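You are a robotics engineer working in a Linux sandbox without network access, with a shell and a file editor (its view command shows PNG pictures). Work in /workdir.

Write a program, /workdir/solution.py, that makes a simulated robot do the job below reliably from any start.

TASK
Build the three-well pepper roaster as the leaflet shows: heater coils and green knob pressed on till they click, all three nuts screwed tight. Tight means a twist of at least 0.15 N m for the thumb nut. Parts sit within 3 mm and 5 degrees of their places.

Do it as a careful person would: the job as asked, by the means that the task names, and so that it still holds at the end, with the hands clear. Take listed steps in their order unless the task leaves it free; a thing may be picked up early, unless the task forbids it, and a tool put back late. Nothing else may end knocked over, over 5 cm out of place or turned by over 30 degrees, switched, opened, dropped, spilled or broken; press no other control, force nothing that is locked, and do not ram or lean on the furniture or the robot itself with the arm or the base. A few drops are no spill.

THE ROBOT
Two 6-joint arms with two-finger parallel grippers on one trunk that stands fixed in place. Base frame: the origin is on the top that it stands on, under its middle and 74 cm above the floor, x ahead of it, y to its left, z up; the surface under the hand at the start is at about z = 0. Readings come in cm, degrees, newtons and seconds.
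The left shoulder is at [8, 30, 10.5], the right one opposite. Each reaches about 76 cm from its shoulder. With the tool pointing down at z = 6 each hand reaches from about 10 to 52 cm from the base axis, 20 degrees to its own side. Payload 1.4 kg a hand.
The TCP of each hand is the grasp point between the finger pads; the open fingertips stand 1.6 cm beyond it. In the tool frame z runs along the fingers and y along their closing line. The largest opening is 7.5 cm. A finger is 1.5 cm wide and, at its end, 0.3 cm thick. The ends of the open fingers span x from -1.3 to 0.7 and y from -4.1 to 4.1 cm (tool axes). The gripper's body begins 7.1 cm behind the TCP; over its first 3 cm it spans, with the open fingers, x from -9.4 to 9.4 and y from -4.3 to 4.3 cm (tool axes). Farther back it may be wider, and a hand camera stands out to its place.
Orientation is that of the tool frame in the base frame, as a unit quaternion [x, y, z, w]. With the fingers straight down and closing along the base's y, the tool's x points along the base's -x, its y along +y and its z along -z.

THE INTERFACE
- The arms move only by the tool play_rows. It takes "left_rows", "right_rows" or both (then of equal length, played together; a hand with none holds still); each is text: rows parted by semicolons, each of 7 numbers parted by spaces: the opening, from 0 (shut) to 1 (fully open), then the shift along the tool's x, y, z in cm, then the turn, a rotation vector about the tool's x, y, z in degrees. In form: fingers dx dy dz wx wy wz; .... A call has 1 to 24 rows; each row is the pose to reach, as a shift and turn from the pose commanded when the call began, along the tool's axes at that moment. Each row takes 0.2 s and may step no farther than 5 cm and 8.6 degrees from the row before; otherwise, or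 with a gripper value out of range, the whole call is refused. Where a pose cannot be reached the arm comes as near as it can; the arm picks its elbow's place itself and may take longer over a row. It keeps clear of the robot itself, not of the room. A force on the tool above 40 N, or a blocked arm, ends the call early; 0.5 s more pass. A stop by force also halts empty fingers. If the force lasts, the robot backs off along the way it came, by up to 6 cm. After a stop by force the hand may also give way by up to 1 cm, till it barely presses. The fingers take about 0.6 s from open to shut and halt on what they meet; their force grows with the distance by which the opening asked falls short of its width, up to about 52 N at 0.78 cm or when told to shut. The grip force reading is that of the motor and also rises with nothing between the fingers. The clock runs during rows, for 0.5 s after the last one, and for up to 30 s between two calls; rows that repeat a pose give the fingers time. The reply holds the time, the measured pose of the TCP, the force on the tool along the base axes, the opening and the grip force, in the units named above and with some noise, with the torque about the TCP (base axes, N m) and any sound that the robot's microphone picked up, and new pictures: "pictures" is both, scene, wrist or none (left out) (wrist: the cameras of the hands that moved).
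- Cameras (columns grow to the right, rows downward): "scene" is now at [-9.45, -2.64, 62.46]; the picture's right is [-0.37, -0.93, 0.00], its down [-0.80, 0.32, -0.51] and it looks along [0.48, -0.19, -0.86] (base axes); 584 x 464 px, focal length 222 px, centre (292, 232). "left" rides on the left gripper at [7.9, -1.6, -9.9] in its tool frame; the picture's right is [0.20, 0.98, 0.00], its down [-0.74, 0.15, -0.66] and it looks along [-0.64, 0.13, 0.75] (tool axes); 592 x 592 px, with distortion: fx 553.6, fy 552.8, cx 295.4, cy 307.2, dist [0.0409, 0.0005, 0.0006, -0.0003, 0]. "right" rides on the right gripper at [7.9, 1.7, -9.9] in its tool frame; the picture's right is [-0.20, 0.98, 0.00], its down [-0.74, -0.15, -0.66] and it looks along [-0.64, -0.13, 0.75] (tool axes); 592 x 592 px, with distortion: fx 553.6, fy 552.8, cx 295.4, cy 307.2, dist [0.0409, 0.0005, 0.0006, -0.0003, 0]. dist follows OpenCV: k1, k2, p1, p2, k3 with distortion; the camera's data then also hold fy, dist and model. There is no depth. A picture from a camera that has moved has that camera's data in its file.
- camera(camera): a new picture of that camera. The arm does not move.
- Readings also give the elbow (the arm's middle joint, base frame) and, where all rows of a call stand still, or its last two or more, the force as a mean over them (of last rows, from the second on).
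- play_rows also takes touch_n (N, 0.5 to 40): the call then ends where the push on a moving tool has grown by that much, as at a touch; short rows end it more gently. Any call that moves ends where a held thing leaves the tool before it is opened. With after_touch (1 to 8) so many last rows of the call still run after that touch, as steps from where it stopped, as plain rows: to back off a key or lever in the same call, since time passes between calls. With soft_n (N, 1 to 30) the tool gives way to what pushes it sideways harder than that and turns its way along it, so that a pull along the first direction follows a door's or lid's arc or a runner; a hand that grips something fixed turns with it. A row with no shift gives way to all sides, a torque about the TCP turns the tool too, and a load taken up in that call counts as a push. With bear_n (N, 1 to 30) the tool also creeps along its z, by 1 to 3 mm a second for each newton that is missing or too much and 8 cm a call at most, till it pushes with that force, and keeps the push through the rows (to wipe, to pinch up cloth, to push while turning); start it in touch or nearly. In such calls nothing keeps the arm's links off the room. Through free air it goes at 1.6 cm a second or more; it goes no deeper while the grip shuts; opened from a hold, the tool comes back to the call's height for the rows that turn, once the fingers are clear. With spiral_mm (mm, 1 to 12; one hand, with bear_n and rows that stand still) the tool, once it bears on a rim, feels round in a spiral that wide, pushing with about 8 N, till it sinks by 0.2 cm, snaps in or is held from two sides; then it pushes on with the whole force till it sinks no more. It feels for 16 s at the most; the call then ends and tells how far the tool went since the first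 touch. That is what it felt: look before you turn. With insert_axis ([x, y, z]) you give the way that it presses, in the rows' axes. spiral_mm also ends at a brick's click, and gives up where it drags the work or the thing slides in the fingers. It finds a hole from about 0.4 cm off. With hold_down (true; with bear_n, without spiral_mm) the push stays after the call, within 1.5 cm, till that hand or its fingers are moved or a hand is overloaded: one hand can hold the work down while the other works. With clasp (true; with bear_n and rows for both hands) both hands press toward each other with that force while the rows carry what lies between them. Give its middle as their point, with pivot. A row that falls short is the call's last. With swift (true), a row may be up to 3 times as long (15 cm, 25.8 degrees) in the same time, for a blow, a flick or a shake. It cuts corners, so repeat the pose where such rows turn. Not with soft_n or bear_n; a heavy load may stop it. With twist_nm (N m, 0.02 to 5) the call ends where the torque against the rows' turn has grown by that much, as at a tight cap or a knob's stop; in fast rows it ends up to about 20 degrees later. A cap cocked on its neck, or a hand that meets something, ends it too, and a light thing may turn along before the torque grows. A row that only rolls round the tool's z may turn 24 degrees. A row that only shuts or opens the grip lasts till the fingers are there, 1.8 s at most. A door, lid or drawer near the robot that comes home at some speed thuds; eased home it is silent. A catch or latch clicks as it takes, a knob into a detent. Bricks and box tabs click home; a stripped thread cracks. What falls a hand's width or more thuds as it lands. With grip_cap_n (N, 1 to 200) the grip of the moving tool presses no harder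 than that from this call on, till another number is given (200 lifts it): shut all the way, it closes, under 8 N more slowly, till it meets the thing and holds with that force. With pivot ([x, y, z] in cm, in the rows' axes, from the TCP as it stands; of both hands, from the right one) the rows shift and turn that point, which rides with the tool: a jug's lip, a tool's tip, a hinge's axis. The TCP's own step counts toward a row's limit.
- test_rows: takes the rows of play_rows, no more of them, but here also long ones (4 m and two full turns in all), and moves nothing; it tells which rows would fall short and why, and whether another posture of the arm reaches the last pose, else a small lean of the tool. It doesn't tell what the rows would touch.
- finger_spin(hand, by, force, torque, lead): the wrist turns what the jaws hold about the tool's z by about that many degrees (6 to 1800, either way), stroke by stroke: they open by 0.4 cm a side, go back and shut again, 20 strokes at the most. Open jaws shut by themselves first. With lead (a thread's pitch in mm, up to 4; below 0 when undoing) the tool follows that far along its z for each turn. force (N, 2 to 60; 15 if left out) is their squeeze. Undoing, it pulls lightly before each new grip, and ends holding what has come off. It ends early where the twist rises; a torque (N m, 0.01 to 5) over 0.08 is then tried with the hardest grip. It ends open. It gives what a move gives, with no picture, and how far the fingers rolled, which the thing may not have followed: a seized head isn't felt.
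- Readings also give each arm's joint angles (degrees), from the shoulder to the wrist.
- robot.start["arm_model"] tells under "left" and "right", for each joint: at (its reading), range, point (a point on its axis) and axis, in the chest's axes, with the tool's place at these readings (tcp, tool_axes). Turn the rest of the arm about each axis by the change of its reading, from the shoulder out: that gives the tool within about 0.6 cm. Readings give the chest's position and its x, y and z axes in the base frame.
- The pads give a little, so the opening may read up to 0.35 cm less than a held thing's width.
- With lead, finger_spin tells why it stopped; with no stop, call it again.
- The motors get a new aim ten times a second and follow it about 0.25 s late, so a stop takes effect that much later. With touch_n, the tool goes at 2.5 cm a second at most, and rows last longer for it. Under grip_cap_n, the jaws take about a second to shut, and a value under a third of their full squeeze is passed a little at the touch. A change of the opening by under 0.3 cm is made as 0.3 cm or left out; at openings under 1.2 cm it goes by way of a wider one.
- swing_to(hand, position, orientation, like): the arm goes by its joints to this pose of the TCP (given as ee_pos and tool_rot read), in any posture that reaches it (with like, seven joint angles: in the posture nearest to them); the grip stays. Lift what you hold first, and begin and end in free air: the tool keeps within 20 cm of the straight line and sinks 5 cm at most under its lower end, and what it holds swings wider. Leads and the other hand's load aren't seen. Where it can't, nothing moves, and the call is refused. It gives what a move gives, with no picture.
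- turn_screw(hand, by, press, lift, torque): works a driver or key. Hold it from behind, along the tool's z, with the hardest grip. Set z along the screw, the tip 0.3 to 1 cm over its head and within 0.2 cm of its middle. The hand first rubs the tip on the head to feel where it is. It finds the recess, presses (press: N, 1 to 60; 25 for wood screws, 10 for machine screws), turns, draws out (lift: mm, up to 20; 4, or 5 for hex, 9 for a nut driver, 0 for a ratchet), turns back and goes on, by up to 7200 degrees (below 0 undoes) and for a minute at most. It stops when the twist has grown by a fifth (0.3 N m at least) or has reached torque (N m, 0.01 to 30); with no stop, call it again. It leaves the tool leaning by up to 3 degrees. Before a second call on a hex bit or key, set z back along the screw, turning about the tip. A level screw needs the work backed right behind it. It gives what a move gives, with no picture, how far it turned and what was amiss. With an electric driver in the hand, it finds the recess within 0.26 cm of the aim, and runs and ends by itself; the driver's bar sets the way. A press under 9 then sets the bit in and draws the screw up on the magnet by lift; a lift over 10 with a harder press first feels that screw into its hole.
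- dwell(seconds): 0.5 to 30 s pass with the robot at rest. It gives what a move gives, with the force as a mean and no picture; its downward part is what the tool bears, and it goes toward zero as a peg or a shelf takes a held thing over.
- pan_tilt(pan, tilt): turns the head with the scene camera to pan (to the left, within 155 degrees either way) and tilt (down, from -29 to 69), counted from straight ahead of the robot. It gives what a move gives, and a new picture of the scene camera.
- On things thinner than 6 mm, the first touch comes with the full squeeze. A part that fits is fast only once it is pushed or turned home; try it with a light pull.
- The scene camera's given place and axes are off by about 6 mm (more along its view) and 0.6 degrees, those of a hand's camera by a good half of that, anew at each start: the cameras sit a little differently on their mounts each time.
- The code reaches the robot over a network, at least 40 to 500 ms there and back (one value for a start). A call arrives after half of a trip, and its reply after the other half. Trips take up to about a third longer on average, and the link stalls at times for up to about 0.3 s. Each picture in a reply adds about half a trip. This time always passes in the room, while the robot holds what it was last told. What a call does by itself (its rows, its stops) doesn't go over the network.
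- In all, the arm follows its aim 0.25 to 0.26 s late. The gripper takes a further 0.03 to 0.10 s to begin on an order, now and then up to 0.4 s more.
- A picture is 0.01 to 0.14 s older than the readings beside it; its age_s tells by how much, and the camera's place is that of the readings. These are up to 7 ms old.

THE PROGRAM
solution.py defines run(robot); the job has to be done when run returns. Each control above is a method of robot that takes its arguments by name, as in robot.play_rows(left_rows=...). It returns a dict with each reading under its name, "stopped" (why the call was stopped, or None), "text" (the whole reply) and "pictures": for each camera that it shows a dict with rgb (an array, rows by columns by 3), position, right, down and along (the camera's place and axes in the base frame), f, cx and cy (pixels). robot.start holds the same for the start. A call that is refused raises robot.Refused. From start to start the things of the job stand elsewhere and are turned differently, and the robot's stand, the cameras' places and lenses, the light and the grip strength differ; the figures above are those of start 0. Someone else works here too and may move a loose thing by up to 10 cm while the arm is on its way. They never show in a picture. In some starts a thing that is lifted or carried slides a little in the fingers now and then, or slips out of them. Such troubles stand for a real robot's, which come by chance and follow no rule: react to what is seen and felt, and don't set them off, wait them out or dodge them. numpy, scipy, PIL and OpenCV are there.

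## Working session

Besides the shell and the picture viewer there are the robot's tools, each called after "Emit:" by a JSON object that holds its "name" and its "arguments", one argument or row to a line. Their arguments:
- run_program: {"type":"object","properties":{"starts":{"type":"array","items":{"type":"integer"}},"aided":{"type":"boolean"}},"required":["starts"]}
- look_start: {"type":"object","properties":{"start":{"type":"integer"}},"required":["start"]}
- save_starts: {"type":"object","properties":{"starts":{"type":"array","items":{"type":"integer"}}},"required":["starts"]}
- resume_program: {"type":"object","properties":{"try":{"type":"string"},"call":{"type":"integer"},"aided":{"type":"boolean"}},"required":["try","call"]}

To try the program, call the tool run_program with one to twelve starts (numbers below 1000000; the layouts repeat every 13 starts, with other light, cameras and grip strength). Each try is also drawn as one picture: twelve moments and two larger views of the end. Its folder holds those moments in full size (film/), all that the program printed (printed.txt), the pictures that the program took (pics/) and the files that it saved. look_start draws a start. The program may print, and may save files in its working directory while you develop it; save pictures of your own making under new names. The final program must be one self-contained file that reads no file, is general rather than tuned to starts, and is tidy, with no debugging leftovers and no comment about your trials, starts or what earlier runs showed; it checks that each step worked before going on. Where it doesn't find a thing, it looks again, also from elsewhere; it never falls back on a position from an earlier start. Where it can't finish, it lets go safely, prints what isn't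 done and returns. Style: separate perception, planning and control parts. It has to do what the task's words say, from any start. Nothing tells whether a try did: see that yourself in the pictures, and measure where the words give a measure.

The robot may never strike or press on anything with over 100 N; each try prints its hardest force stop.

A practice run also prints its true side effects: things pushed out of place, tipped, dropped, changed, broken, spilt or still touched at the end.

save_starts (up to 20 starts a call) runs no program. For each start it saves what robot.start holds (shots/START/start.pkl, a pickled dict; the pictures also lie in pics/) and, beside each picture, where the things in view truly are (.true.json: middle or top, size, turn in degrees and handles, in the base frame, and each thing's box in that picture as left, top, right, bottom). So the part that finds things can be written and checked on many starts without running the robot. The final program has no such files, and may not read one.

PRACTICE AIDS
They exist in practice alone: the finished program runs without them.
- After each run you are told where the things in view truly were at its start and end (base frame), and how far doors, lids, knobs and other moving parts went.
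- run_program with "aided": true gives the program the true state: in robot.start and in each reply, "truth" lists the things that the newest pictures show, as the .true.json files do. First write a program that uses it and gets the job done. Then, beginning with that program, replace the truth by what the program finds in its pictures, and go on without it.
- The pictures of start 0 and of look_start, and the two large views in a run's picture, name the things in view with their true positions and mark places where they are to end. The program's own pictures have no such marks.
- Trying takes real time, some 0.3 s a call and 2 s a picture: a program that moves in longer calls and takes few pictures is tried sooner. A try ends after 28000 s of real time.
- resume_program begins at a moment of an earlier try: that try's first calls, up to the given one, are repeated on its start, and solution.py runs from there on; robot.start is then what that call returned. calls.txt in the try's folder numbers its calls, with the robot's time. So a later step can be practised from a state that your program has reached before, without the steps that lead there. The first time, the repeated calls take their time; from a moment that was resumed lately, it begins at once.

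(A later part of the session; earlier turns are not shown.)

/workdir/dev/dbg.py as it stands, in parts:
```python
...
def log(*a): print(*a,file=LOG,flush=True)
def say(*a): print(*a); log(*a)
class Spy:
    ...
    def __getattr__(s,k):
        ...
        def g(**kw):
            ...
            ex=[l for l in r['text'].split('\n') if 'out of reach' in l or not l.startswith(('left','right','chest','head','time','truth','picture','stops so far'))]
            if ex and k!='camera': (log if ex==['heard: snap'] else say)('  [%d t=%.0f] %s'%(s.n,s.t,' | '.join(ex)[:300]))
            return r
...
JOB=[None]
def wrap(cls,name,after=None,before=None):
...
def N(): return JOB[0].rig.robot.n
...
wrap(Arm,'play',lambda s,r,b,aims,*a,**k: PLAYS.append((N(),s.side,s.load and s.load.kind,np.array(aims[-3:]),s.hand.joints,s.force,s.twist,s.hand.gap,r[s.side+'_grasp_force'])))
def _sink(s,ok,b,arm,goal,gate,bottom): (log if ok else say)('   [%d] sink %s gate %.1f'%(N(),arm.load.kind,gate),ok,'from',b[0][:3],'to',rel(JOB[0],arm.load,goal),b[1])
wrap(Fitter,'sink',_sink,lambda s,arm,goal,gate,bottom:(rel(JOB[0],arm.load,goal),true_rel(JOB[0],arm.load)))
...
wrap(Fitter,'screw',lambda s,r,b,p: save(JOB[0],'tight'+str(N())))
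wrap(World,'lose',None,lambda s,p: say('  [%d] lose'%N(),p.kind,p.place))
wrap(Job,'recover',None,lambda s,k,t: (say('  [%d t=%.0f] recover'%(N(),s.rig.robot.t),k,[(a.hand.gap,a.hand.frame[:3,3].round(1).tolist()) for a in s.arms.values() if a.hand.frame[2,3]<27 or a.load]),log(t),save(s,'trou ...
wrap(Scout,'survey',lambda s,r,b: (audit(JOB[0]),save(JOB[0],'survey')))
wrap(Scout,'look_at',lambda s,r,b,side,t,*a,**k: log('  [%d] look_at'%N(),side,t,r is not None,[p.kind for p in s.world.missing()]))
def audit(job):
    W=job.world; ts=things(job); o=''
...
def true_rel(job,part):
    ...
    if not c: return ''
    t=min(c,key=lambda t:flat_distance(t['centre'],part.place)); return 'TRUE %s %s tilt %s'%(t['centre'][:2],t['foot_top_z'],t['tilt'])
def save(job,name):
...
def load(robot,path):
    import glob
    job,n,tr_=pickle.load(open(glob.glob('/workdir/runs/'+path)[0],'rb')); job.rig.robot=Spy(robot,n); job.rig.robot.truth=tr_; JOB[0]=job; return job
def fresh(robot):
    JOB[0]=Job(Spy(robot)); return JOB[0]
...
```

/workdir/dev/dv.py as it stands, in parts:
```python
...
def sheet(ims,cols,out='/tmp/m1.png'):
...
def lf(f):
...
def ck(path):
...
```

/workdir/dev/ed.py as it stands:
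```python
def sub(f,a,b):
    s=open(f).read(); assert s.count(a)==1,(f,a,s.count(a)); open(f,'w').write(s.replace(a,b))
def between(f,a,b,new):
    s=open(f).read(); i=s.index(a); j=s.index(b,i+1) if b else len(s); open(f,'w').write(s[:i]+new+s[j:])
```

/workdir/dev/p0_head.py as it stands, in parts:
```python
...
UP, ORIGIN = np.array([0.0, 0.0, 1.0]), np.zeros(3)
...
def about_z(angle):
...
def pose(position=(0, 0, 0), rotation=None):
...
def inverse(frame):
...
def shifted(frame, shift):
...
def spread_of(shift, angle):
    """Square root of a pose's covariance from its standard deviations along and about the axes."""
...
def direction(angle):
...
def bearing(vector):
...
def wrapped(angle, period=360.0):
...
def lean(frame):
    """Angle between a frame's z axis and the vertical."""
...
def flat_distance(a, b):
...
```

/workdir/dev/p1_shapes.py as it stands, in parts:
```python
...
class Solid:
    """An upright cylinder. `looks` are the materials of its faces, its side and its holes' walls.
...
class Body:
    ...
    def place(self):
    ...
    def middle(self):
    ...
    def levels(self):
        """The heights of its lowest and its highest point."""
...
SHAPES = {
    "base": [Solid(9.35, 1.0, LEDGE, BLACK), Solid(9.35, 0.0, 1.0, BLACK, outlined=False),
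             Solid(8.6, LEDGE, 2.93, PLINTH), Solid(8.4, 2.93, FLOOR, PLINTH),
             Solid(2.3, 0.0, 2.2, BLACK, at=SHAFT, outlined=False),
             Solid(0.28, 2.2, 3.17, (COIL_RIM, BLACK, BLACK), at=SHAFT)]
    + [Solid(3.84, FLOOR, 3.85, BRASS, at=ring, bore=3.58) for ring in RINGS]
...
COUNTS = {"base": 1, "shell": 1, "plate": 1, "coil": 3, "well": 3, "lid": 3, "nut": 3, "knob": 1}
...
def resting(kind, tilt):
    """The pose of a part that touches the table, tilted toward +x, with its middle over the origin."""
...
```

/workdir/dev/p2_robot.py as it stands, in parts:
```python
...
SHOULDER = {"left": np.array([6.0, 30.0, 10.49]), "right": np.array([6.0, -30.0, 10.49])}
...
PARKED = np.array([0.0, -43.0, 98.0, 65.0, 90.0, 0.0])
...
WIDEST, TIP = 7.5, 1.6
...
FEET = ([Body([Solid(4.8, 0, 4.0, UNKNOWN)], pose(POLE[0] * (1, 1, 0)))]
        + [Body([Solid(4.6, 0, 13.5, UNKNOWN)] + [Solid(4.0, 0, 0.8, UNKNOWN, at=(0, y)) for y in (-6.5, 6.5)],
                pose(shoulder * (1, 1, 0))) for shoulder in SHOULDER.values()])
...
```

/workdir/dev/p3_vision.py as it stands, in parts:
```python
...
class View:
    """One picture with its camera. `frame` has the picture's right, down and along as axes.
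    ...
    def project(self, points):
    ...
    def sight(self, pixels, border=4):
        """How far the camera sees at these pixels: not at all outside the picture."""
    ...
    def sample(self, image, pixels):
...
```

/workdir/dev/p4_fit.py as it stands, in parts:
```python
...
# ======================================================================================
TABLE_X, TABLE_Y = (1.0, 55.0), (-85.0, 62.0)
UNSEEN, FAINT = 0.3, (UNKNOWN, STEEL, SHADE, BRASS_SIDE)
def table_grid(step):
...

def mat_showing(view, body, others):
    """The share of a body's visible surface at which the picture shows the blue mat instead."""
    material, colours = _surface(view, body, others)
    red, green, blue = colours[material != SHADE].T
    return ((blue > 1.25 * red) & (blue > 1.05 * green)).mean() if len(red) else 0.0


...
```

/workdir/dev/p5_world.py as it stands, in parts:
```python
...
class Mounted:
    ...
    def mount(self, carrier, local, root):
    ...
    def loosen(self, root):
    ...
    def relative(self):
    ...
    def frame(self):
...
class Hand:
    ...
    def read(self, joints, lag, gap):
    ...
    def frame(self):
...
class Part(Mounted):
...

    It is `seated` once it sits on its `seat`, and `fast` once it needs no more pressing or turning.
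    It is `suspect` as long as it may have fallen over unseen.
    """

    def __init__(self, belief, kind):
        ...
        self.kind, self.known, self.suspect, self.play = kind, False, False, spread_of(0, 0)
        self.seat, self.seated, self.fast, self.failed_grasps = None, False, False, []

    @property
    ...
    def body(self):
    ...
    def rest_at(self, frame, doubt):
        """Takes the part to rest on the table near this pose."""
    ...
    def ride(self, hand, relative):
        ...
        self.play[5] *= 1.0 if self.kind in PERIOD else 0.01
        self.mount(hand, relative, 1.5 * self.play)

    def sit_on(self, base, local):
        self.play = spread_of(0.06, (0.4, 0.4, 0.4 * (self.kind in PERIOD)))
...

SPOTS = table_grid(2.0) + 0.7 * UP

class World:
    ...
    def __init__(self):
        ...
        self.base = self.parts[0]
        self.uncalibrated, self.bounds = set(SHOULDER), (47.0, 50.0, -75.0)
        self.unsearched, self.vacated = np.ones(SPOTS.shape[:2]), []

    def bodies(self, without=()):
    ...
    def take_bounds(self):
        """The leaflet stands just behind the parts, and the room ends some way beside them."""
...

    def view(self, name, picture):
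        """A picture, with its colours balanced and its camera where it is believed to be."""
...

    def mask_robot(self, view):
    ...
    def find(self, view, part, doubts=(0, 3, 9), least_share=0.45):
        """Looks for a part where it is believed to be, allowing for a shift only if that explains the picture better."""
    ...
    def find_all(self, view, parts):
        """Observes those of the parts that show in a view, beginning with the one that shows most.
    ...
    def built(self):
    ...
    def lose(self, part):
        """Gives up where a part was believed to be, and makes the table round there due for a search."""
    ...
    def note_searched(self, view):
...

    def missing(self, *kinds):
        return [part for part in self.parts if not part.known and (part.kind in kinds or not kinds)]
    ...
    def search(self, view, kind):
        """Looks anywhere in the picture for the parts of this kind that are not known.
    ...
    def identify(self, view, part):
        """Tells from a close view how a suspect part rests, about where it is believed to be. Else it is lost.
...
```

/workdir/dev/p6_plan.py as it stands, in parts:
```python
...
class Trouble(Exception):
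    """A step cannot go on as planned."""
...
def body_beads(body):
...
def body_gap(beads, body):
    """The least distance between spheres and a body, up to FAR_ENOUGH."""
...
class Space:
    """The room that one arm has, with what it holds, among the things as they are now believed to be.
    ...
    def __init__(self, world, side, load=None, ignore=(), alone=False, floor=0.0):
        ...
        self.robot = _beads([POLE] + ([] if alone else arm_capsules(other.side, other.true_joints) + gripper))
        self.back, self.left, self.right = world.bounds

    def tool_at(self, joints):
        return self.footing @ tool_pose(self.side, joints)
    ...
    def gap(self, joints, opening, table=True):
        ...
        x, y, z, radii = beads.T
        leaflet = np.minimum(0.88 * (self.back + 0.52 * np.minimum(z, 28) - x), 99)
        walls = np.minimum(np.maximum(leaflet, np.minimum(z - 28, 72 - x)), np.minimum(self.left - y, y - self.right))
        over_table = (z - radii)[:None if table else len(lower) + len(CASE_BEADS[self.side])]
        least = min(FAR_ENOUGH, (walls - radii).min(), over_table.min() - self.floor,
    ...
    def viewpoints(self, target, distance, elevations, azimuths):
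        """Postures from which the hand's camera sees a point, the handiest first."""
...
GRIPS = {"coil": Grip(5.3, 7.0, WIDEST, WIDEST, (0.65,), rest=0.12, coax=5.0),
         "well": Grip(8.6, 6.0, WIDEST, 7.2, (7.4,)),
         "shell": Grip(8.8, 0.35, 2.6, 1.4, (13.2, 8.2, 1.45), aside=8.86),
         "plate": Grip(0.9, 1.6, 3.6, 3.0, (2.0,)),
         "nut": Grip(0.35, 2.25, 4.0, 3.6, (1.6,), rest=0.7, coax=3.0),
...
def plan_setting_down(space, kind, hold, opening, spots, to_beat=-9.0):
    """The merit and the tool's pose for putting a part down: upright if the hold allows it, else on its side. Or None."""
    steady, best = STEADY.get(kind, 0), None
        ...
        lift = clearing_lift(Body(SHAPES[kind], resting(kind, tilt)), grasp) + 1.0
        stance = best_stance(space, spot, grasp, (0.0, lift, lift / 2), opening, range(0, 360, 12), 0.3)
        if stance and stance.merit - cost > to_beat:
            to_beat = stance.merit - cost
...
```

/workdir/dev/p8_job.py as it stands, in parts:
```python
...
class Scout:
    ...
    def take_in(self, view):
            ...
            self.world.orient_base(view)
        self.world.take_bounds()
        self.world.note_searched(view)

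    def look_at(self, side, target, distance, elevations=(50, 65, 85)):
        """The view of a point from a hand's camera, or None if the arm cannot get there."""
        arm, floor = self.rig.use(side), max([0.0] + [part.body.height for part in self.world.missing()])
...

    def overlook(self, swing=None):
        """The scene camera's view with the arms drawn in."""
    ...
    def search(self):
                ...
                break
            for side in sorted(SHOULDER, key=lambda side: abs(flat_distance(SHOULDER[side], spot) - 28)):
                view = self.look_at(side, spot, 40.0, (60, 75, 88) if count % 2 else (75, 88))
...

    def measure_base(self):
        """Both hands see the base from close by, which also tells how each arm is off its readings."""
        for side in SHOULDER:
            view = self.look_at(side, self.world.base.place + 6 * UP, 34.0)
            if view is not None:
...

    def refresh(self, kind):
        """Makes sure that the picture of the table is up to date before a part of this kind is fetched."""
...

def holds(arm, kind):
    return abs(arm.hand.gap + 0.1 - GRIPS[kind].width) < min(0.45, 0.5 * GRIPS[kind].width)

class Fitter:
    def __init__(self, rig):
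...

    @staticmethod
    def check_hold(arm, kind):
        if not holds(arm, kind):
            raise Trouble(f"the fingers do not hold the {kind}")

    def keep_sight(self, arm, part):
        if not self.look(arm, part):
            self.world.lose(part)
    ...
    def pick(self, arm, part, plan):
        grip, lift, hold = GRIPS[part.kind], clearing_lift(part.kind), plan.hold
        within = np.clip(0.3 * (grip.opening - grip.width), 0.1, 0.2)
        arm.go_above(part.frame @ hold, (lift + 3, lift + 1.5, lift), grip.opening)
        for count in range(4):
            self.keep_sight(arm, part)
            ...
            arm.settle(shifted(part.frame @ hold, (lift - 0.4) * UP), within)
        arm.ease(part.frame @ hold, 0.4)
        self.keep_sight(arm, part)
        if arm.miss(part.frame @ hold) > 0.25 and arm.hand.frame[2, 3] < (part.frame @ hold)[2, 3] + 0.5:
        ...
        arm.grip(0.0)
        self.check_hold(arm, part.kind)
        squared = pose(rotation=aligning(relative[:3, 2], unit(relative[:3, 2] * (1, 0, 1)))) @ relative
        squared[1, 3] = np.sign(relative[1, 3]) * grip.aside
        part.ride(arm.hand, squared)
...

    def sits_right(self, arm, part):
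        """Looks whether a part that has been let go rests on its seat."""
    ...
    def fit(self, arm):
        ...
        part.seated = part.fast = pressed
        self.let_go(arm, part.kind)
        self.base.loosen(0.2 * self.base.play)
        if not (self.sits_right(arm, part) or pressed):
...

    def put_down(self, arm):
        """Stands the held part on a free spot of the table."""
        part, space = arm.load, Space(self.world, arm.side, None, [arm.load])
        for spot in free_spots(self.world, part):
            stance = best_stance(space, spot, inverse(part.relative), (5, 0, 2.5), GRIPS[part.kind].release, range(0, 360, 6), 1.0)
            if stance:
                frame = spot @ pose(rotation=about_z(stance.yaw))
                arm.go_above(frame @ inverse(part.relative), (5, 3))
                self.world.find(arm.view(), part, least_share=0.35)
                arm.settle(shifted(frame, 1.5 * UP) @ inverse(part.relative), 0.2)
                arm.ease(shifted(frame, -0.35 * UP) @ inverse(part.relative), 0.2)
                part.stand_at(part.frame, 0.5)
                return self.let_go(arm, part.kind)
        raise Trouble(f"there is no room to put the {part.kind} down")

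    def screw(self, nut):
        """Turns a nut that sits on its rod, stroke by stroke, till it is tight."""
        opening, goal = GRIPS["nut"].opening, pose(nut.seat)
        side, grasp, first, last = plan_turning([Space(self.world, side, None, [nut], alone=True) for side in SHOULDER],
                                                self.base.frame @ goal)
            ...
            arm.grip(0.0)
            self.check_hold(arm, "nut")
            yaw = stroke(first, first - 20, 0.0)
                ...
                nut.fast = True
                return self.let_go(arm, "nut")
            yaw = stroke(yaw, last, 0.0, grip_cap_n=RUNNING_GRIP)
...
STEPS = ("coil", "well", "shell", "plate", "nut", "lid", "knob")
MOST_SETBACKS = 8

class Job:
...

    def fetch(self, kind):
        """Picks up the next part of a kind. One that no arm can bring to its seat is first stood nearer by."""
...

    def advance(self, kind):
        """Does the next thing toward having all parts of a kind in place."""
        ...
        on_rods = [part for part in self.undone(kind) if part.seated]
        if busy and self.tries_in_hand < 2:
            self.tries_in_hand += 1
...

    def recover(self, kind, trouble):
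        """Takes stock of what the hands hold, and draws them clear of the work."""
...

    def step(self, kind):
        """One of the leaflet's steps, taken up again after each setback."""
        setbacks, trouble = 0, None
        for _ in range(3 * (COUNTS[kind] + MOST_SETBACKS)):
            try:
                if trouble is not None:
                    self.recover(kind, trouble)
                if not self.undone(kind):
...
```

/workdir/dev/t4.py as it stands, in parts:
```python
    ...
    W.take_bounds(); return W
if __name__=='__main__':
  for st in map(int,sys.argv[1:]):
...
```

```bash
cd /workdir/dev; cat > t10.py <<'E'
from t4 import *
order=['coil','well','shell','plate','nut','lid','knob']
def world(st,kind):
    job=ck('028_start%d/ck_survey.pkl'%st); W=job.world
    for p in W.parts: p.suspect=False
    for s,h in W.hands.items(): h.read(np.r_[ASIDE[s],PARKED[1:]],np.zeros(6),7.5)
    for k in order[:order.index(kind)]:
        for p,s in zip([p for p in W.parts if p.kind==k],SEATS[k]): p.mount(W.base,pose(s),spread_of(0,0)); p.known=True
    return W
def drop(W,kind,tilt,rng):
    ps=[p for p in W.parts if p.kind==kind and p.known]; rng.shuffle(ps); p=ps[0]; p.suspect=True; home=p.place
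    for q,s in list(zip(ps[1:],SEATS[kind]))[:rng.integers(3)]: q.mount(W.base,pose(s),spread_of(0,0))
    def ok():
        B=body_beads(Body([Solid(p.body.radius,z,z+.01,0) for z in np.arange(0,p.body.height+.01,p.body.height/12)],p.frame))
        return min(body_gap(B,b) for b in W.bodies([p])+FEET)>0.05 and not (-55<p.place[1]<-4 and B[:,0].max()>W.bounds[0]+2.5)
    while True:
        yaw=rng.uniform(0,360); xy=home+direction(yaw)*p.body.height*0.7+np.r_[rng.normal(0,2,2),0]; p.rest_at(pose(xy,about_z(yaw))@resting(kind,tilt),.1)
        if ok(): break
    d=direction(yaw+rng.choice([-90,90]))*.2
    for _ in range(int(rng.uniform(0,50)*(tilt==90))):
        xy=xy+d; p.rest_at(pose(xy,about_z(yaw))@resting(kind,tilt),.1)
        if not ok(): p.rest_at(pose(xy-d,about_z(yaw))@resting(kind,tilt),.1); break
    return p
def shift(W,p,pl):
    m,tool=plan_setting_down(Space(W,pl.side,None,[p],alone=True),p.kind,pl.hold,pl.opening,free_spots(W,p)); F=tool@inverse(pl.hold)
    p.rest_at(F if lean(F)>60 else pose(F[:3,3]),.1); return '%s%d>%.0f'%(pl.side[0],pl.pitch,lean(F))
if __name__=='__main__':
  kind,tilt,n=sys.argv[1],int(sys.argv[2]),int(sys.argv[3]); rng=np.random.default_rng(1)
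  for k in range(n):
    st=[0,1,2,4,6,7,8,9,10,11,12][k%11]; W=world(st,kind); p=drop(W,kind,tilt,rng); t0=time.time()
    near=lambda: sorted([(body_gap(body_beads(p.body),q.body),q.kind,q) for q in W.parts if q.known and q is not p and q.carrier is None],key=lambda x:x[0])
    o='%d %s %.0f %s %.1f:'%(st,p.body.middle[:2].round(),bearing(p.frame[:3,2]),near()[0][1],near()[0][0]); first=True; moved=[]
    for _ in range(5):
        if not p.fallen: break
        pl=plan_righting(W,p)
        if pl: o+=' '+shift(W,p,pl); continue
        qs=[q for g,_,q in near() if g<4 and q is not W.base and q not in moved][:1]; pl=qs and plan_shifting(W,qs[0])
        if not pl: o+=' STUCK'; break
        o+=' ['+qs[0].kind+']'; shift(W,qs[0],pl); moved+=qs
    print(o,'FALLEN'*p.fallen,'%.0fs'%(time.time()-t0),end=' | ',flush=True)
E
(timeout 560 python t10.py well 90 22 > /tmp/a.txt 2>&1 &); (timeout 280 python t10.py coil 90 11; echo; timeout 280 python t10.py nut 90 22 ) > /tmp/b.txt 2>&1; sleep 45; cat /tmp/a.txt; echo; echo; cat /tmp/b.txt
```

```text
0 [46.  3.] -18 well 0.3: r35>90 l28>0  23s | 1 [50.  5.] 10 well 0.2: [well] l28>90 l-7>12  13s | 2 [37.  5.] 163 well 3.4: r-28>0  2s | 4 [43. 34.] -14 base 4.0: l0>90 l0>90 l0>90 l0>90 l0>90 FALLEN 26s | 6 [44. -2.] -174 well 1.8: [well] r35>0  4s | 7 [ 33. -10.] -177 base 2.4: l-28>0  10s | 8 [30. 38.] 99 base 4.0: l-21>0  10s | 9 [51.  9.] 77 base 4.0: STUCK FALLEN 0s | 10 [50. 15.] -38 well 3.7: l42>90 r42>0  17s | 11 [48. 14.] -62 base 4.0: STUCK FALLEN 0s | 12 [42.  8.] -61 base 4.0: l7>90 r-28>0  26s | 0 [46. 19.] 2 base 4.0: l0>90 r-28>0  20s | 1 [38. 12.] -125 well 0.2: l-21>0  2s | 2 [29. 11.] -164 base 4.0: l-21>0  12s | 4 [51. 23.] 46 base 4.0: STUCK FALLEN 0s | 6 [44.  7.] 161 base 4.0: r-35>0  5s | 7 [31. -4.] -145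 well 3.5: l-21>0  10s | 8 [52. 42.] 77 base 4.0: STUCK FALLEN 0s | 9 [32.  1.] -171 base 4.0: l-21>0  15s | 10 [51. 14.] 45 base 4.0: STUCK FALLEN 0s | 11 [25. 40.] 140 lid 0.1: l28>0  18s | 12 [38. 26.] 142 base 4.0: l21>0  8s | 

0 [ 39. -15.] -18 base 0.2: r35>90 l-35>0  13s | 1 [34.  5.] 10 coil 0.3: [coil] r28>90 l-7>90 l14>15  27s | 2 [ 33. -12.] -14 base 1.4: r21>90 l14>15  22s | 4 [29. 39.] -174 coil 0.1: [coil] l28>8  3s | 6 [33. 24.] 14 well 3.5: l21>90 r-35>0  15s | 7 [ 25. -14.] -147 base 0.2: [lid] STUCK FALLEN 1s | 8 [26. 42.] 53 base 4.0: l-14>15  8s | 9 [30. -2.] 69 well 2.4: l0>90 l21>15  16s | 10 [36. 13.] 88 well 0.2: [well] l7>90 r-35>0  14s | 11 [27. 29.] 59 lid 1.6: l0>90 l0>90 l0>90 l0>90 l0>90 FALLEN 30s | 12 [38. -6.] 2 well 0.7: r28>90 l-21>15  22s | 
0 [ 20. -44.] -18 nut 3.9: r-21>35  5s | 1 [ 15. -25.] 10 base 4.0: STUCK FALLEN 0s | 2 [ 16. -38.] 163 nut 4.0: r-21>90 r-14>35  9s | 4 [7. 5.] 101 lid 4.0: [lid] STUCK FALLEN 0s | 6 [ 12. -17.] 100 base 3.9: l28>35  4s | 7 [ 20. -51.] -139 base 4.0: r-21>35  8s | 8 [ 11. -17.] -129 base 4.0: r-21>90 l28>35  8s | 9 [ 22. -46.] -89 base 4.0: r-21>35  4s | 10 [ 14. -29.] -71 base 4.0: STUCK FALLEN 0s | 11 [ 20. -27.] 170 base 4.0: r-14>90 r28>35  11s | 12 [ 11. -44.] 101 base 4.0: r-14>90 r-21>35  10s | 0 [ 19. -36.] -38 base 4.0: r-21>35  2s | 1 [ 17. -30.] -62 base 4.0: r-21>35  2s | 2 [ 17. -40.] -61 base 4.0: r-21>35  3s | 4 [19. -4.] -111 base 4.0: r28>35  2s | 6 [ 31. -41.] 38 base 4.0: r-21>35  7s | 7 [ 12. -51.] -48 base 4.0: r-21>35  5s | 8 [14. -9.] 26 nut 2.0: l-21>35  10s | 9 [ 20. -41.] 152 nut 3.5: r-7>90 r28>35  8s | 10 [ 18. -22.] 131 base 3.9: r0>90 l28>35  18s | 11 [ 31. -10.] 113 base 4.0: r-35>115 r28>35  10s | 12 [ 23. -50.] -145 base 4.0: r-21>35  6s | 
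```

```bash
cd /workdir/dev; cat > t11.py <<'E'
from t10 import *
W=world(9,'well')
for p in W.parts: p.known=False
import __main__
for kind in sys.argv[1:]:
  p=[p for p in W.parts if p.kind==kind][0]; p.suspect=True
  for r in (16,22,28,34):
    o='%s r%d '%(kind,r)
    for yaw in range(0,181,30):
        p.rest_at(pose((6+r,-30,0),about_z(yaw))@resting(kind,90),.1); sp=Space(W,'right',None,[p],alone=True); w=2*p.body.radius; op=min(w+1.8,7.5); best=None
        for pitch,hold in holds_across(p):
            pick=hand_clears('right',kind,hold) and pick_stance(sp,p,hold,op,[0])
            if pick and hold[2,3]>WAISTS[kind][0]-2.5:
                f=plan_setting_down(sp,kind,hold,op,[pose((6+x,-30,0)) for x in (30,36)],1.0 if best is None else best[0]-.5*pick.merit)
                if f and (best is None or f[0]+.5*pick.merit>best[0]): best=(f[0]+.5*pick.merit,pitch,lean(f[1]@inverse(hold)))
        o+='| %d: '%yaw+('%.1f p%d>%.0f '%best if best else '-- ')
    print(o,flush=True)
E
(timeout 500 python t11.py well > /tmp/a.txt 2>&1 &); timeout 500 python t11.py coil nut > /tmp/b.txt 2>&1; sleep 20; cat /tmp/a.txt /tmp/b.txt; python - <<'E'
from dv import *
ims=[]
for st in (9,10,4,1):
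    fs=sorted(glob.glob('/workdir/runs/028_start%d/v*_scene.pkl'%st)); d=lf(fs[0]); v=View(d['picture']); im=np.ascontiguousarray(d['picture']['rgb']).copy()
    for x in range(40,71,10):
        for y in range(-60,61,10):
            q=v.project((x,y,0)).astype(int); cv2.circle(im,tuple(map(int,q)),1,(255,0,0) if y else (0,255,0),-1)
    ims.append(cv2.resize(im[:300,40:520],None,fx=1.35,fy=1.35,interpolation=cv2.INTER_CUBIC))
sheet(ims,2)
E
```

```text
well r16 | 0: 3.7 p-21>0 | 30: 3.8 p-28>0 | 60: 3.8 p-35>0 | 90: 4.0 p-35>0 | 120: 3.5 p28>0 | 150: 3.6 p28>0 | 180: -- 
well r22 | 0: 3.5 p-14>6 | 30: 3.5 p-21>0 | 60: 3.8 p-28>0 | 90: 4.1 p-35>0 | 120: 3.9 p-42>0 | 150: 3.7 p42>0 | 180: 2.9 p14>12 
well r28 | 0: 2.9 p-7>12 | 30: 3.2 p-7>12 | 60: 3.6 p-21>0 | 90: 4.1 p-35>0 | 120: 3.9 p-42>0 | 150: 3.7 p42>0 | 180: 3.8 p42>0 
well r34 | 0: -- | 30: -- | 60: -- | 90: 3.9 p-35>0 | 120: 3.9 p-42>0 | 150: 3.7 p42>0 | 180: 3.8 p42>0 
coil r16 | 0: 3.4 p-21>15 | 30: 3.4 p-21>15 | 60: 3.6 p-28>7 | 90: 3.9 p-42>0 | 120: 3.5 p-42>0 | 150: 3.4 p28>7 | 180: -- 
coil r22 | 0: 2.6 p-14>15 | 30: 3.3 p-21>15 | 60: 3.6 p-28>7 | 90: 3.9 p-42>0 | 120: 4.0 p-42>0 | 150: 3.9 p-42>0 | 180: 2.8 p28>15 
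coil r28 | 0: -- | 30: 2.3 p-14>15 | 60: 3.3 p-21>15 | 90: 3.9 p-42>0 | 120: 4.0 p-42>0 | 150: 3.7 p42>0 | 180: 3.8 p42>0 
coil r34 | 0: -- | 30: -- | 60: -- | 90: 3.9 p-35>0 | 120: 4.0 p-42>0 | 150: 3.7 p42>0 | 180: 3.8 p42>0 
nut r16 | 0: -- | 30: -- | 60: -- | 90: -- | 120: -- | 150: -- | 180: -- 
nut r22 | 0: -- | 30: -- | 60: -- | 90: -- | 120: -- | 150: -- | 180: -- 
nut r28 | 0: -- | 30: -- | 60: -- | 90: -- | 120: -- | 150: -- | 180: -- 
nut r34 | 0: -- | 30: -- | 60: -- | 90: -- | 120: -- | 150: -- | 180: -- 
```

View /tmp/m1.png

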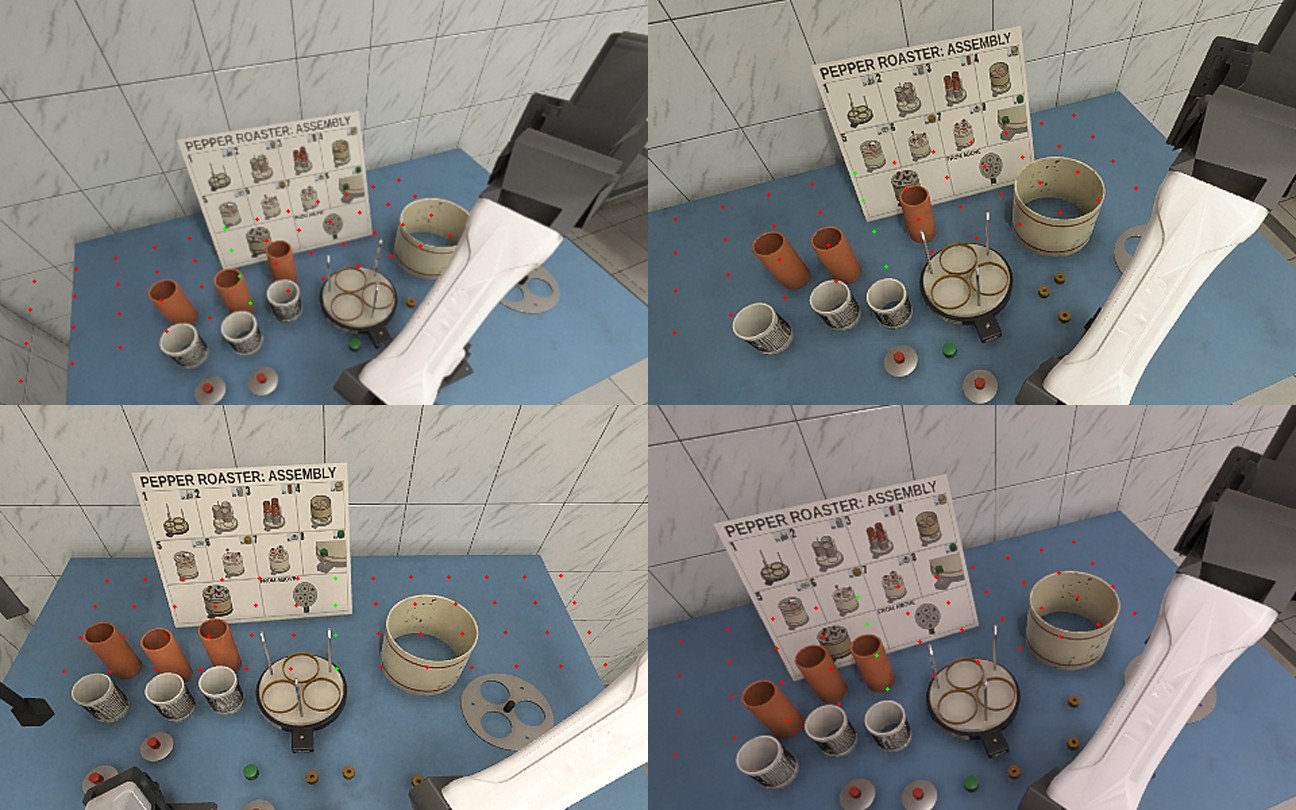

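```bash
cd /workdir/dev; cat > /tmp/e3.py <<'E'
import sys; sys.path.insert(0,'/workdir/dev')
from ed import *
f='p4_fit.py'
sub(f,'TABLE_X, TABLE_Y = (1.0, 55.0)','TABLE_X, TABLE_Y = (1.0, 60.0)')
sub(f,'''def mat_showing(view, body, others):''','''def is_blue(colours):
    return (colours[..., 2] > 1.25 * colours[..., 0]) & (colours[..., 2] > 1.05 * colours[..., 1])


def mat_showing(view, body, others):''')
sub(f,'''    red, green, blue = colours[material != SHADE].T
    return ((blue > 1.25 * red) & (blue > 1.05 * green)).mean() if len(red) else 0.0
''','''    return is_blue(colours[material != SHADE]).mean() if (material != SHADE).any() else 0.0
''')
f='p5_world.py'
sub(f,'SPOTS = table_grid(2.0) + 0.7 * UP','SPOTS, BACK_ROW = table_grid(2.0) + 0.7 * UP, np.arange(*TABLE_Y)')
sub(f,'''        self.uncalibrated, self.bounds = set(SHOULDER), (47.0, 50.0, -75.0)
''','''        self.uncalibrated, self.bounds = set(SHOULDER), (47.0, 50.0, -75.0)
        self.beside_leaflet = np.zeros(len(BACK_ROW), bool)
''')
sub(f,'''    def view(self, name, picture):''','''    def note_leaflet(self, view):
        """Where the mat shows behind the parts, the leaflet does not stand."""
        pixels = view.project([[(self.bounds[0] + 6, y, z) for y in BACK_ROW] for z in (8, 10, 12, 14)])
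        free = (is_blue(view.sample(view.rgb, pixels)) & (view.sight(pixels) > 1e3)).all(0)
        self.beside_leaflet |= ndimage.binary_opening(free, np.ones(7))

    def view(self, name, picture):''')
f='p6_plan.py'
sub(f,'''        self.back, self.left, self.right = world.bounds
''','''        self.back, self.left, self.right = world.bounds
        self.beside_leaflet = ndimage.distance_transform_edt(np.pad(world.beside_leaflet, 1))[1:-1] - 2.0
''')
between(f,'        leaflet = np.minimum(0.88','        over_table','''        leaflet = np.max([0.88 * (self.back + 0.52 * z - x), z - 28,
                          np.where((beside := np.interp(y, BACK_ROW, self.beside_leaflet)) > 0, beside, -99.0)], axis=0)
        walls = np.min([leaflet, 72 - x, self.left - y, y - self.right], axis=0)
''')
sub(f,'''        leaflet = np.max([0.88 * (self.back + 0.52 * z - x), z - 28,
                          np.where((beside := np.interp(y, BACK_ROW, self.beside_leaflet)) > 0, beside, -99.0)], axis=0)
''','''        beside = np.interp(y, BACK_ROW, self.beside_leaflet)
        leaflet = np.max([0.88 * (self.back + 0.52 * z - x), z - 28, np.where(beside > 0, beside, -99.0)], axis=0)
''')
sub(f,'''        stance = best_stance(space, spot, grasp, (0.0, lift, lift / 2), opening, range(0, 360, 12), 0.3)
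''','''        outward = bearing(spot[:3, 3] - SHOULDER[space.side]) + 180 * (tilt < 0)
        yaws = [yaw for yaw in range(0, 360, 12) if abs(tilt) < 90 or 65 < abs(wrapped(yaw - outward)) < 135]
        stance = best_stance(space, spot, grasp, (0.0, lift, lift / 2), opening, yaws, 0.3)
''')
sub(f,'''    """The merit and the tool's pose for putting a part down: upright if the hold allows it, else on its side. Or None."""''',
'''    """The merit and the tool's pose for putting a part down, or None.

    It is stood upright if the hold allows that. Else it is laid across the arm's reach, from where it is easy to right.
    """''')

f='p8_job.py'
sub(f,'''        self.world.take_bounds()
        self.world.note_searched(view)
''','''        self.world.take_bounds()
        self.world.note_searched(view)
        if view.camera.carrier is None:
            self.world.note_leaflet(view)
''')
between(f,'    def look_at(','    def overlook(','''    def look_at(self, target, distance, elevations=(50, 65, 85), azimuths=range(0, 360, 30), sides=SHOULDER):
        """The view of a point from a hand's camera, or None if no arm can get there."""
        floor = max([0.0] + [part.body.height for part in self.world.missing()])
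        for side in sorted(sides, key=lambda side: abs(flat_distance(SHOULDER[side], target) - 28)):
            arm = self.rig.use(side)
            space = arm.space(floor)
            choices = chain(space.viewpoints(target, distance, elevations, azimuths),
                            space.viewpoints(target, 0.75 * distance, (45, 60, 75), azimuths))
            for joints in islice(choices, 3):
                try:
                    arm.travel(joints, WIDEST, floor)
                except Trouble:
                    continue
                return arm.view()
        return None

''')
between(f,'            for side in sorted(SHOULDER, key=lambda side: abs(flat_distance(SHOULDER[side], spot)','    def measure_base(','''            view = self.look_at(spot, 40.0, (60, 75, 88) if count % 2 else (75, 88))
            if view is not None:
                self.take_in(view)

''')
sub(f,'self.look_at(side, self.world.base.place + 6 * UP, 34.0)','self.look_at(self.world.base.place + 6 * UP, 34.0, sides=[side])')
between(f,'    def refresh(','# =====','''    def examine(self, part):
        """Looks from close by how a suspect part rests. The ends of one that lies show best along its axis."""
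        distance = 19.0 + part.body.height
        for _ in range(2):
            endwise = part.fallen and lean(part.frame) < 120
            azimuths = bearing(part.frame[:3, 2]) + np.array([0, 25, -25, 180, 155, 205]) if endwise else range(0, 360, 30)
            view = (self.look_at(part.body.middle, distance, (40, 55), azimuths)
                    or self.look_at(part.body.middle, distance + 5, (50, 65, 80)))
            if view is not None:
                self.world.find_all(view, self.world.built())
                self.world.identify(view, part)
            if view is None or endwise or not (part.known and part.fallen):
                break
        part.suspect = not part.known

    def refresh(self, kind):
        """Makes sure that the picture of the table is up to date before a part of this kind is fetched."""
        self.take_in(self.rig.view("scene"))
        for _ in range(3):
            if self.world.missing():
                self.search()
            suspects = [part for part in self.world.parts if part.known and part.suspect]
            for part in suspects:
                self.examine(part)
            if all(part.known for part in suspects):
                break
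        if self.world.missing(kind):
            self.world.unsearched[:] = 1.0


''')
between(f,'def holds(','class Fitter:','''def holds(arm, width):
    return abs(arm.hand.gap + 0.1 - width) < min(0.45, 0.5 * width)


''')
between(f,'''    @staticmethod
    def check_hold(''','    def keep_sight(','''    @staticmethod
    def check_hold(arm, part):
        if not holds(arm, part.width):
            raise Trouble(f"the fingers do not hold the {part.kind}")

''')
sub(f,'''        grip, lift, hold = GRIPS[part.kind], clearing_lift(part.kind), plan.hold
        within = np.clip(0.3 * (grip.opening - grip.width), 0.1, 0.2)
        arm.go_above(part.frame @ hold, (lift + 3, lift + 1.5, lift), grip.opening)
''','''        hold, part.width = plan.hold, plan.width
        lift, within = clearing_lift(part.body, part.frame @ hold), np.clip(0.3 * (plan.opening - plan.width), 0.1, 0.2)
        part.failed_grasps.append((plan.side, plan.pitch))
        arm.go_above(part.frame @ hold, (lift + 3, lift + 1.5, lift), plan.opening)
''')
sub(f,'''        arm.ease(part.frame @ hold, 0.4)
''','''        part.suspect = part.carrier is None
        arm.ease(part.frame @ hold, 0.4)
''')
sub(f,'np.sign(relative[1, 3]) * grip.aside','np.sign(relative[1, 3]) * GRIPS[part.kind].aside')
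s=open(f).read().replace('self.check_hold(arm, part.kind)','self.check_hold(arm, part)').replace('self.check_hold(arm, "nut")','self.check_hold(arm, nut)'); open(f,'w').write(s)
between(f,'''    @staticmethod
    def let_go(''','    def sits_right(','''    @staticmethod
    def let_go(arm, part, opening):
        arm.load = None
        arm.grip(opening)
        arm.rise(clearing_lift(part.body, arm.hand.frame))

''')
sub(f,'''        self.let_go(arm, part.kind)
        self.base''','''        self.let_go(arm, part, GRIPS[part.kind].release)
        self.base''')
sub(f,'self.let_go(arm, "nut")','self.let_go(arm, nut, GRIPS["nut"].release)')
between(f,'    def put_down(','    def screw(','''    def put_down(self, arm):
        """Sets the held part on a free spot of the table, upright if that can be done."""
        part, opening = arm.load, min(arm.load.width + 1.8, WIDEST)
        found = plan_setting_down(Space(self.world, arm.side, None, [part]), part.kind, inverse(part.relative), opening,
                                  free_spots(self.world, part))
        if found is None:
            raise Trouble(f"there is no room to put the {part.kind} down")
        tool = found[1]
        arm.go_above(tool, (5, 3, 1.5))
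        part.loosen(part.play)
        self.world.find(arm.view(), part, least_share=0.35)
        tool = off_table(shifted(tool, -Body(SHAPES[part.kind], tool @ part.relative).levels[0] * UP))
        arm.settle(shifted(tool, 1.2 * UP), 0.2, tries=2)
        arm.ease(shifted(tool, -0.3 * UP), 0.2)
        part.suspect = True
        part.rest_at(part.frame if lean(part.frame) > 70 else pose(part.place), 0.5)
        self.let_go(arm, part, opening)

''')
between(f,'    def fetch(','    def advance(','''    def shift(self, part):
        """Picks a part up only to put it down elsewhere. Tells whether there was a way to."""
        plan = plan_shifting(self.world, part)
        if plan is not None:
            self.tries_in_hand = TRIES_IN_HAND
            self.fitter.pick(self.rig.use(plan.side), part, plan)
        return plan is not None

    def fetch(self, kind):
        """Picks up the next part of a kind.

        One that has fallen over, or that no arm can bring to its seat, is first stood on a better spot.
        If it cannot even be taken, its nearest neighbour is moved away.
        """
        self.scout.refresh(kind)
        loose = [part for part in self.undone(kind) if part.known]
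        if not loose:
            raise Trouble(f"a {kind} is not to be found")
        if any(self.shift(part) for part in loose if part.fallen):
            return
        part, seat, plan = (loose[0], None, None) if all(part.fallen for part in loose) else next_transfer(self.world, kind)
        if plan is not None:
            part.seat, self.tries_in_hand = seat, 0
            self.fitter.pick(self.rig.use(plan.side), part, plan)
        elif not any(map(self.shift, [part] * (not part.fallen) + self.world.neighbours(part))):
            raise Trouble(f"no arm can take the {kind}")

''')
sub(f,'if busy and self.tries_in_hand < 2:','if busy and self.tries_in_hand < TRIES_IN_HAND:')
sub(f,'MOST_SETBACKS = 8','MOST_SETBACKS, TRIES_IN_HAND = 10, 2')
between(f,'    def recover(','    def step(','''    def recover(self, trouble):
        """Takes stock of what the hands hold, and draws them clear of the work."""
        for arm in self.arms.values():
            if arm.load is not None and not holds(arm, arm.load.width):
                self.world.lose(arm.load)
                arm.load = None
            if arm.load is None and arm.opening == 0:
                arm.grip(min(arm.hand.gap + 1.8, WIDEST))
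            arm.withdraw(SAFE_HEIGHT + (0.0 if arm.load is None else GRIPS[arm.load.kind].tip - 4))
        if isinstance(trouble, BaseMoved):
            self.scout.follow_base()

''')
sub(f,'self.recover(kind, trouble)','self.recover(trouble)')
sub(f,'range(3 * (COUNTS[kind] + MOST_SETBACKS))','range(4 * (COUNTS[kind] + MOST_SETBACKS))')
f='p5_world.py'
sub(f,'''    def missing(''','''    def neighbours(self, part):
        """The loose parts close to one, the nearest first."""
        gaps = {other: flat_distance(other.body.middle, part.body.middle) - other.body.radius for other in self.parts[1:]
                if other.known and other.carrier is None and other is not part}
        return [other for other in sorted(gaps, key=gaps.get) if gaps[other] < part.body.height + 5]

    def missing(''')
sub(f,'''        self.seat, self.seated, self.fast, self.failed_grasps = None, False, False, []
''','''        self.seat, self.seated, self.fast = None, False, False
        self.width, self.failed_grasps = 0.0, []
''')
sub(f,'''    It is `suspect` as long as it may have fallen over unseen.
''','''    It is `suspect` as long as it may have fallen over unseen. `width` is what lay between the fingers when it was taken.
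''')
sub(f,'''        self.mount(hand, relative, 1.5 * self.play)
''','''        self.mount(hand, relative, 1.5 * self.play)
        self.suspect = False
''')
f='dbg.py'
sub(f,'''lambda s,k,t: (say('  [%d t=%.0f] recover'%(N(),s.rig.robot.t),k,''','''lambda s,t: (log('  [%d t=%.0f] recover'%(N(),s.rig.robot.t),''')
sub(f,"(log if ok else say)('   [%d] sink","log('   [%d] sink")
sub(f,"lambda s,p: say('  [%d] lose'","lambda s,p: log('  [%d] lose'")
sub(f,"lambda s,r,b,side,t,*a,**k: log('  [%d] look_at'%N(),side,t,","lambda s,r,b,t,*a,**k: log('  [%d] look_at'%N(),t,")
sub(f,"(log if ex==['heard: snap'] else say)('  [%d t=%.0f] %s'%(s.n,s.t,' | '.join(ex)[:300]))","(say if 'thud' in str(ex) or 'leant' in str(ex) or 'pop' in str(ex) else log)('  [%d t=%.0f] %s'%(s.n,s.t,' | '.join(ex)[:300 if 'thud' not in str(ex) else 30]))")
sub(f,"def audit(job):","""wrap(World,'identify',lambda s,r,b,v,p: log('  [%d] identify'%N(),p.kind,p.known,p.body.middle,'tilt %.0f axis %.0f'%(lean(p.frame),bearing(p.frame[:3,2])),true_rel(JOB[0],p)))
wrap(Fitter,'put_down',lambda s,r,p,arm: (log('  [%d] put down'%N(),p.kind,p.body.middle,'tilt %.0f'%lean(p.frame)),save(JOB[0],'down%d'%N())),lambda s,arm: arm.load)
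def audit(job):""")
sub(f,"return 'TRUE %s %s tilt %s'%(t['centre'][:2],t['foot_top_z'],t['tilt'])","return 'TRUE %s %s tilt %s yaw %s'%(t['centre'][:2],t['foot_top_z'],t['tilt'],t['yaw'])")
sub(f,"job.rig.robot.truth=tr_; JOB[0]=job; return job","job.rig.robot.truth=tr_; JOB[0]=job; upgrade(job); return job")
sub(f,"def fresh(robot):","""def upgrade(job):
    job.world.__dict__.setdefault('beside_leaflet',np.zeros(len(BACK_ROW),bool))
    for p in job.world.parts: p.__dict__.setdefault('suspect',False); p.__dict__.setdefault('width',GRIPS[p.kind].width if p.kind in GRIPS else 0)
def fresh(robot):""")
E
python /tmp/e3.py; sed -i 's/    for s,h in W.hands.items(): h.read(np.r_\[ASIDE\[s\],PARKED\[1:\]\],np.zeros(6),7.5)\n    for k in order/XX/' t10.py; python - <<'E'
s=open('t10.py').read()
s=s.replace("    for p in W.parts: p.suspect=False\n","""    for p in W.parts: p.suspect=False
    W.beside_leaflet=np.zeros(len(BACK_ROW),bool); d=lf(sorted(glob.glob('/workdir/runs/028_start%d/v*_scene.pkl'%st))[0]); v=W.view('scene',d['picture']); d['world'].mask_robot(v); W.note_leaflet(v)
""").replace("not (-55<p.place[1]<-4 and B[:,0].max()>W.bounds[0]+2.5)","not ((B[:,0]>W.bounds[0]+2.5)&(np.interp(B[:,1],BACK_ROW,W.beside_leaflet*1.)<.5)).any()")
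open('t10.py','w').write(s)
E
python - <<'E'
from t10 import *
for st in (0,1,2,4,6,7,8,9,10,11,12):
    W=world(st,'coil'); b=W.beside_leaflet; print(st,'back %.0f'%W.bounds[0],BACK_ROW[1:][b[1:]!=b[:-1]],end=' | ')
E
(timeout 500 python t10.py well 90 22 > /tmp/a.txt 2>&1 &); (timeout 280 python t10.py coil 90 11; echo; timeout 220 python t10.py nut 90 11 ) > /tmp/b.txt 2>&1; sleep 30; echo; cat /tmp/a.txt; echo; echo; cat /tmp/b.txt; ls ../runs/028_start{9,10,12}/ck_trouble* | head -30 | tr '\n' ' '
```

```text
0 back 53 [] | 1 back 48 [-63. -24.  19.  38.] | 2 back 49 [-70. -40.   1.  30.] | 4 back 50 [-44.  -3.  39.  56.] | 6 back 50 [-63. -48.  -6.  37.] | 7 back 48 [-69. -36.   6.  31.] | 8 back 50 [-45. -18.  26.  55.] | 9 back 47 [-69. -38.   4.  30.] | 10 back 50 [-62. -40.   2.  38.] | 11 back 47 [-46.  -8.  31.  53.] | 12 back 50 [-69. -46.  -5.  30.] | 
0 [46.  3.] -18 well 0.3: r35>115 l28>0  22s | 1 [35.  5.] 119 base 4.0: l42>0  8s | 2 [45. 20.] 73 base 4.0: l14>6  11s | 4 [44. 45.] -14 base 4.0: l0>90 l-28>12  22s | 6 [50. -1.] 53 base 4.0: STUCK FALLEN 0s | 7 [37.  0.] 69 base 4.0: l-28>0  16s | 8 [41. 39.] 99 well 0.1: l-21>0  3s | 9 [39. -5.] -111 well 0.2: r7>90 l28>0  25s | 10 [55. 18.] 38 base 4.0: STUCK FALLEN 0s | 11 [49. 33.] 26 well 3.7: [well] STUCK FALLEN 1s | 12 [36. 23.] 152 base 4.0: l21>0  8s | 0 [46. -5.] 131 base 4.0: l28>0  5s | 1 [42. 29.] 113 base 4.0: l-21>0  14s | 2 [39. -9.] -145 base 3.3: r35>12  3s | 4 [31. 34.] -171 lid 1.5: l35>0  4s | 6 [51. 25.] 45 base 4.0: l14>90 l-21>0  24s | 7 [25. 12.] 140 base 4.0: l28>0  7s | 8 [39. 44.] 142 well 3.7: l21>0  6s | 9 [36.  9.] -129 well 0.9: l-14>90 l-21>0  16s | 10 [39. 15.] 159 base 4.0: l28>0  6s | 11 [49. 36.] 94 base 4.0: STUCK FALLEN 0s | 12 [33. 13.] 161 base 4.0: l21>0  5s | 

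0 [ 39. -15.] -18 base 0.2: [well] r0>115 r-28>7  20s | 1 [34.  5.] 10 coil 0.3: [coil] l28>115 r42>0  11s | 2 [ 33. -12.] -14 base 1.4: r21>90 r0>90 r0>90 r0>90 r0>90 FALLEN 64s | 4 [29. 39.] -174 coil 0.1: [coil] l28>8  3s | 6 [33. 24.] 14 well 3.5: l21>90 l-21>15  23s | 7 [ 25. -14.] -147 base 0.2: [lid] STUCK FALLEN 1s | 8 [26. 42.] 53 base 4.0: l-14>15  8s | 9 [30. -2.] 69 well 2.4: l0>90 l21>15  14s | 10 [36. 13.] 88 well 0.2: [well] l7>90 l28>7  8s | 11 [27. 29.] 59 lid 1.6: l0>90 l-21>15  15s | 12 [38. -6.] 2 well 0.7: r28>90 r0>90 r-21>15  28s | 
0 [ 20. -44.] -18 nut 3.9: r-21>35  3s | 1 [ 15. -25.] 10 base 4.0: STUCK FALLEN 0s | 2 [ 16. -38.] 163 nut 4.0: r-21>90 r-14>35  6s | 4 [7. 5.] 101 lid 4.0: [lid] STUCK FALLEN 0s | 6 [ 12. -17.] 100 base 3.9: l28>35  2s | 7 [ 20. -51.] -139 base 4.0: r-21>35  5s | 8 [ 11. -17.] -129 base 4.0: r-21>90 l28>35  5s | 9 [ 22. -46.] -89 base 4.0: r-21>35  2s | 10 [ 14. -29.] -71 base 4.0: STUCK FALLEN 0s | 11 [ 20. -27.] 170 base 4.0: r-14>90 r28>35  7s | 12 [ 11. -44.] 101 base 4.0: r-14>90 r-21>35  8s | ../runs/028_start10/ck_trouble187.pkl ../runs/028_start10/ck_trouble201.pkl ../runs/028_start10/ck_trouble232.pkl ../runs/028_start10/ck_trouble260.pkl ../runs/028_start10/ck_trouble290.pkl ../runs/028_start10/ck_trouble319.pkl ../runs/028_start10/ck_trouble349.pkl ../runs/028_start10/ck_trouble379.pkl ../runs/028_start12/ck_trouble274.pkl ../runs/028_start12/ck_trouble437.pkl ../runs/028_start12/ck_trouble447.pkl ../runs/028_start12/ck_trouble449.pkl ../runs/028_start12/ck_trouble450.pkl ../runs/028_start12/ck_trouble451.pkl ../runs/028_start12/ck_trouble452.pkl ../runs/028_start12/ck_trouble591.pkl ../runs/028_start9/ck_trouble198.pkl ../runs/028_start9/ck_trouble245.pkl ../runs/028_start9/ck_trouble277.pkl ../runs/028_start9/ck_trouble317.pkl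 ../runs/028_start9/ck_trouble362.pkl ../runs/028_start9/ck_trouble402.pkl ../runs/028_start9/ck_trouble436.pkl ../runs/028_start9/ck_trouble472.pkl 
```

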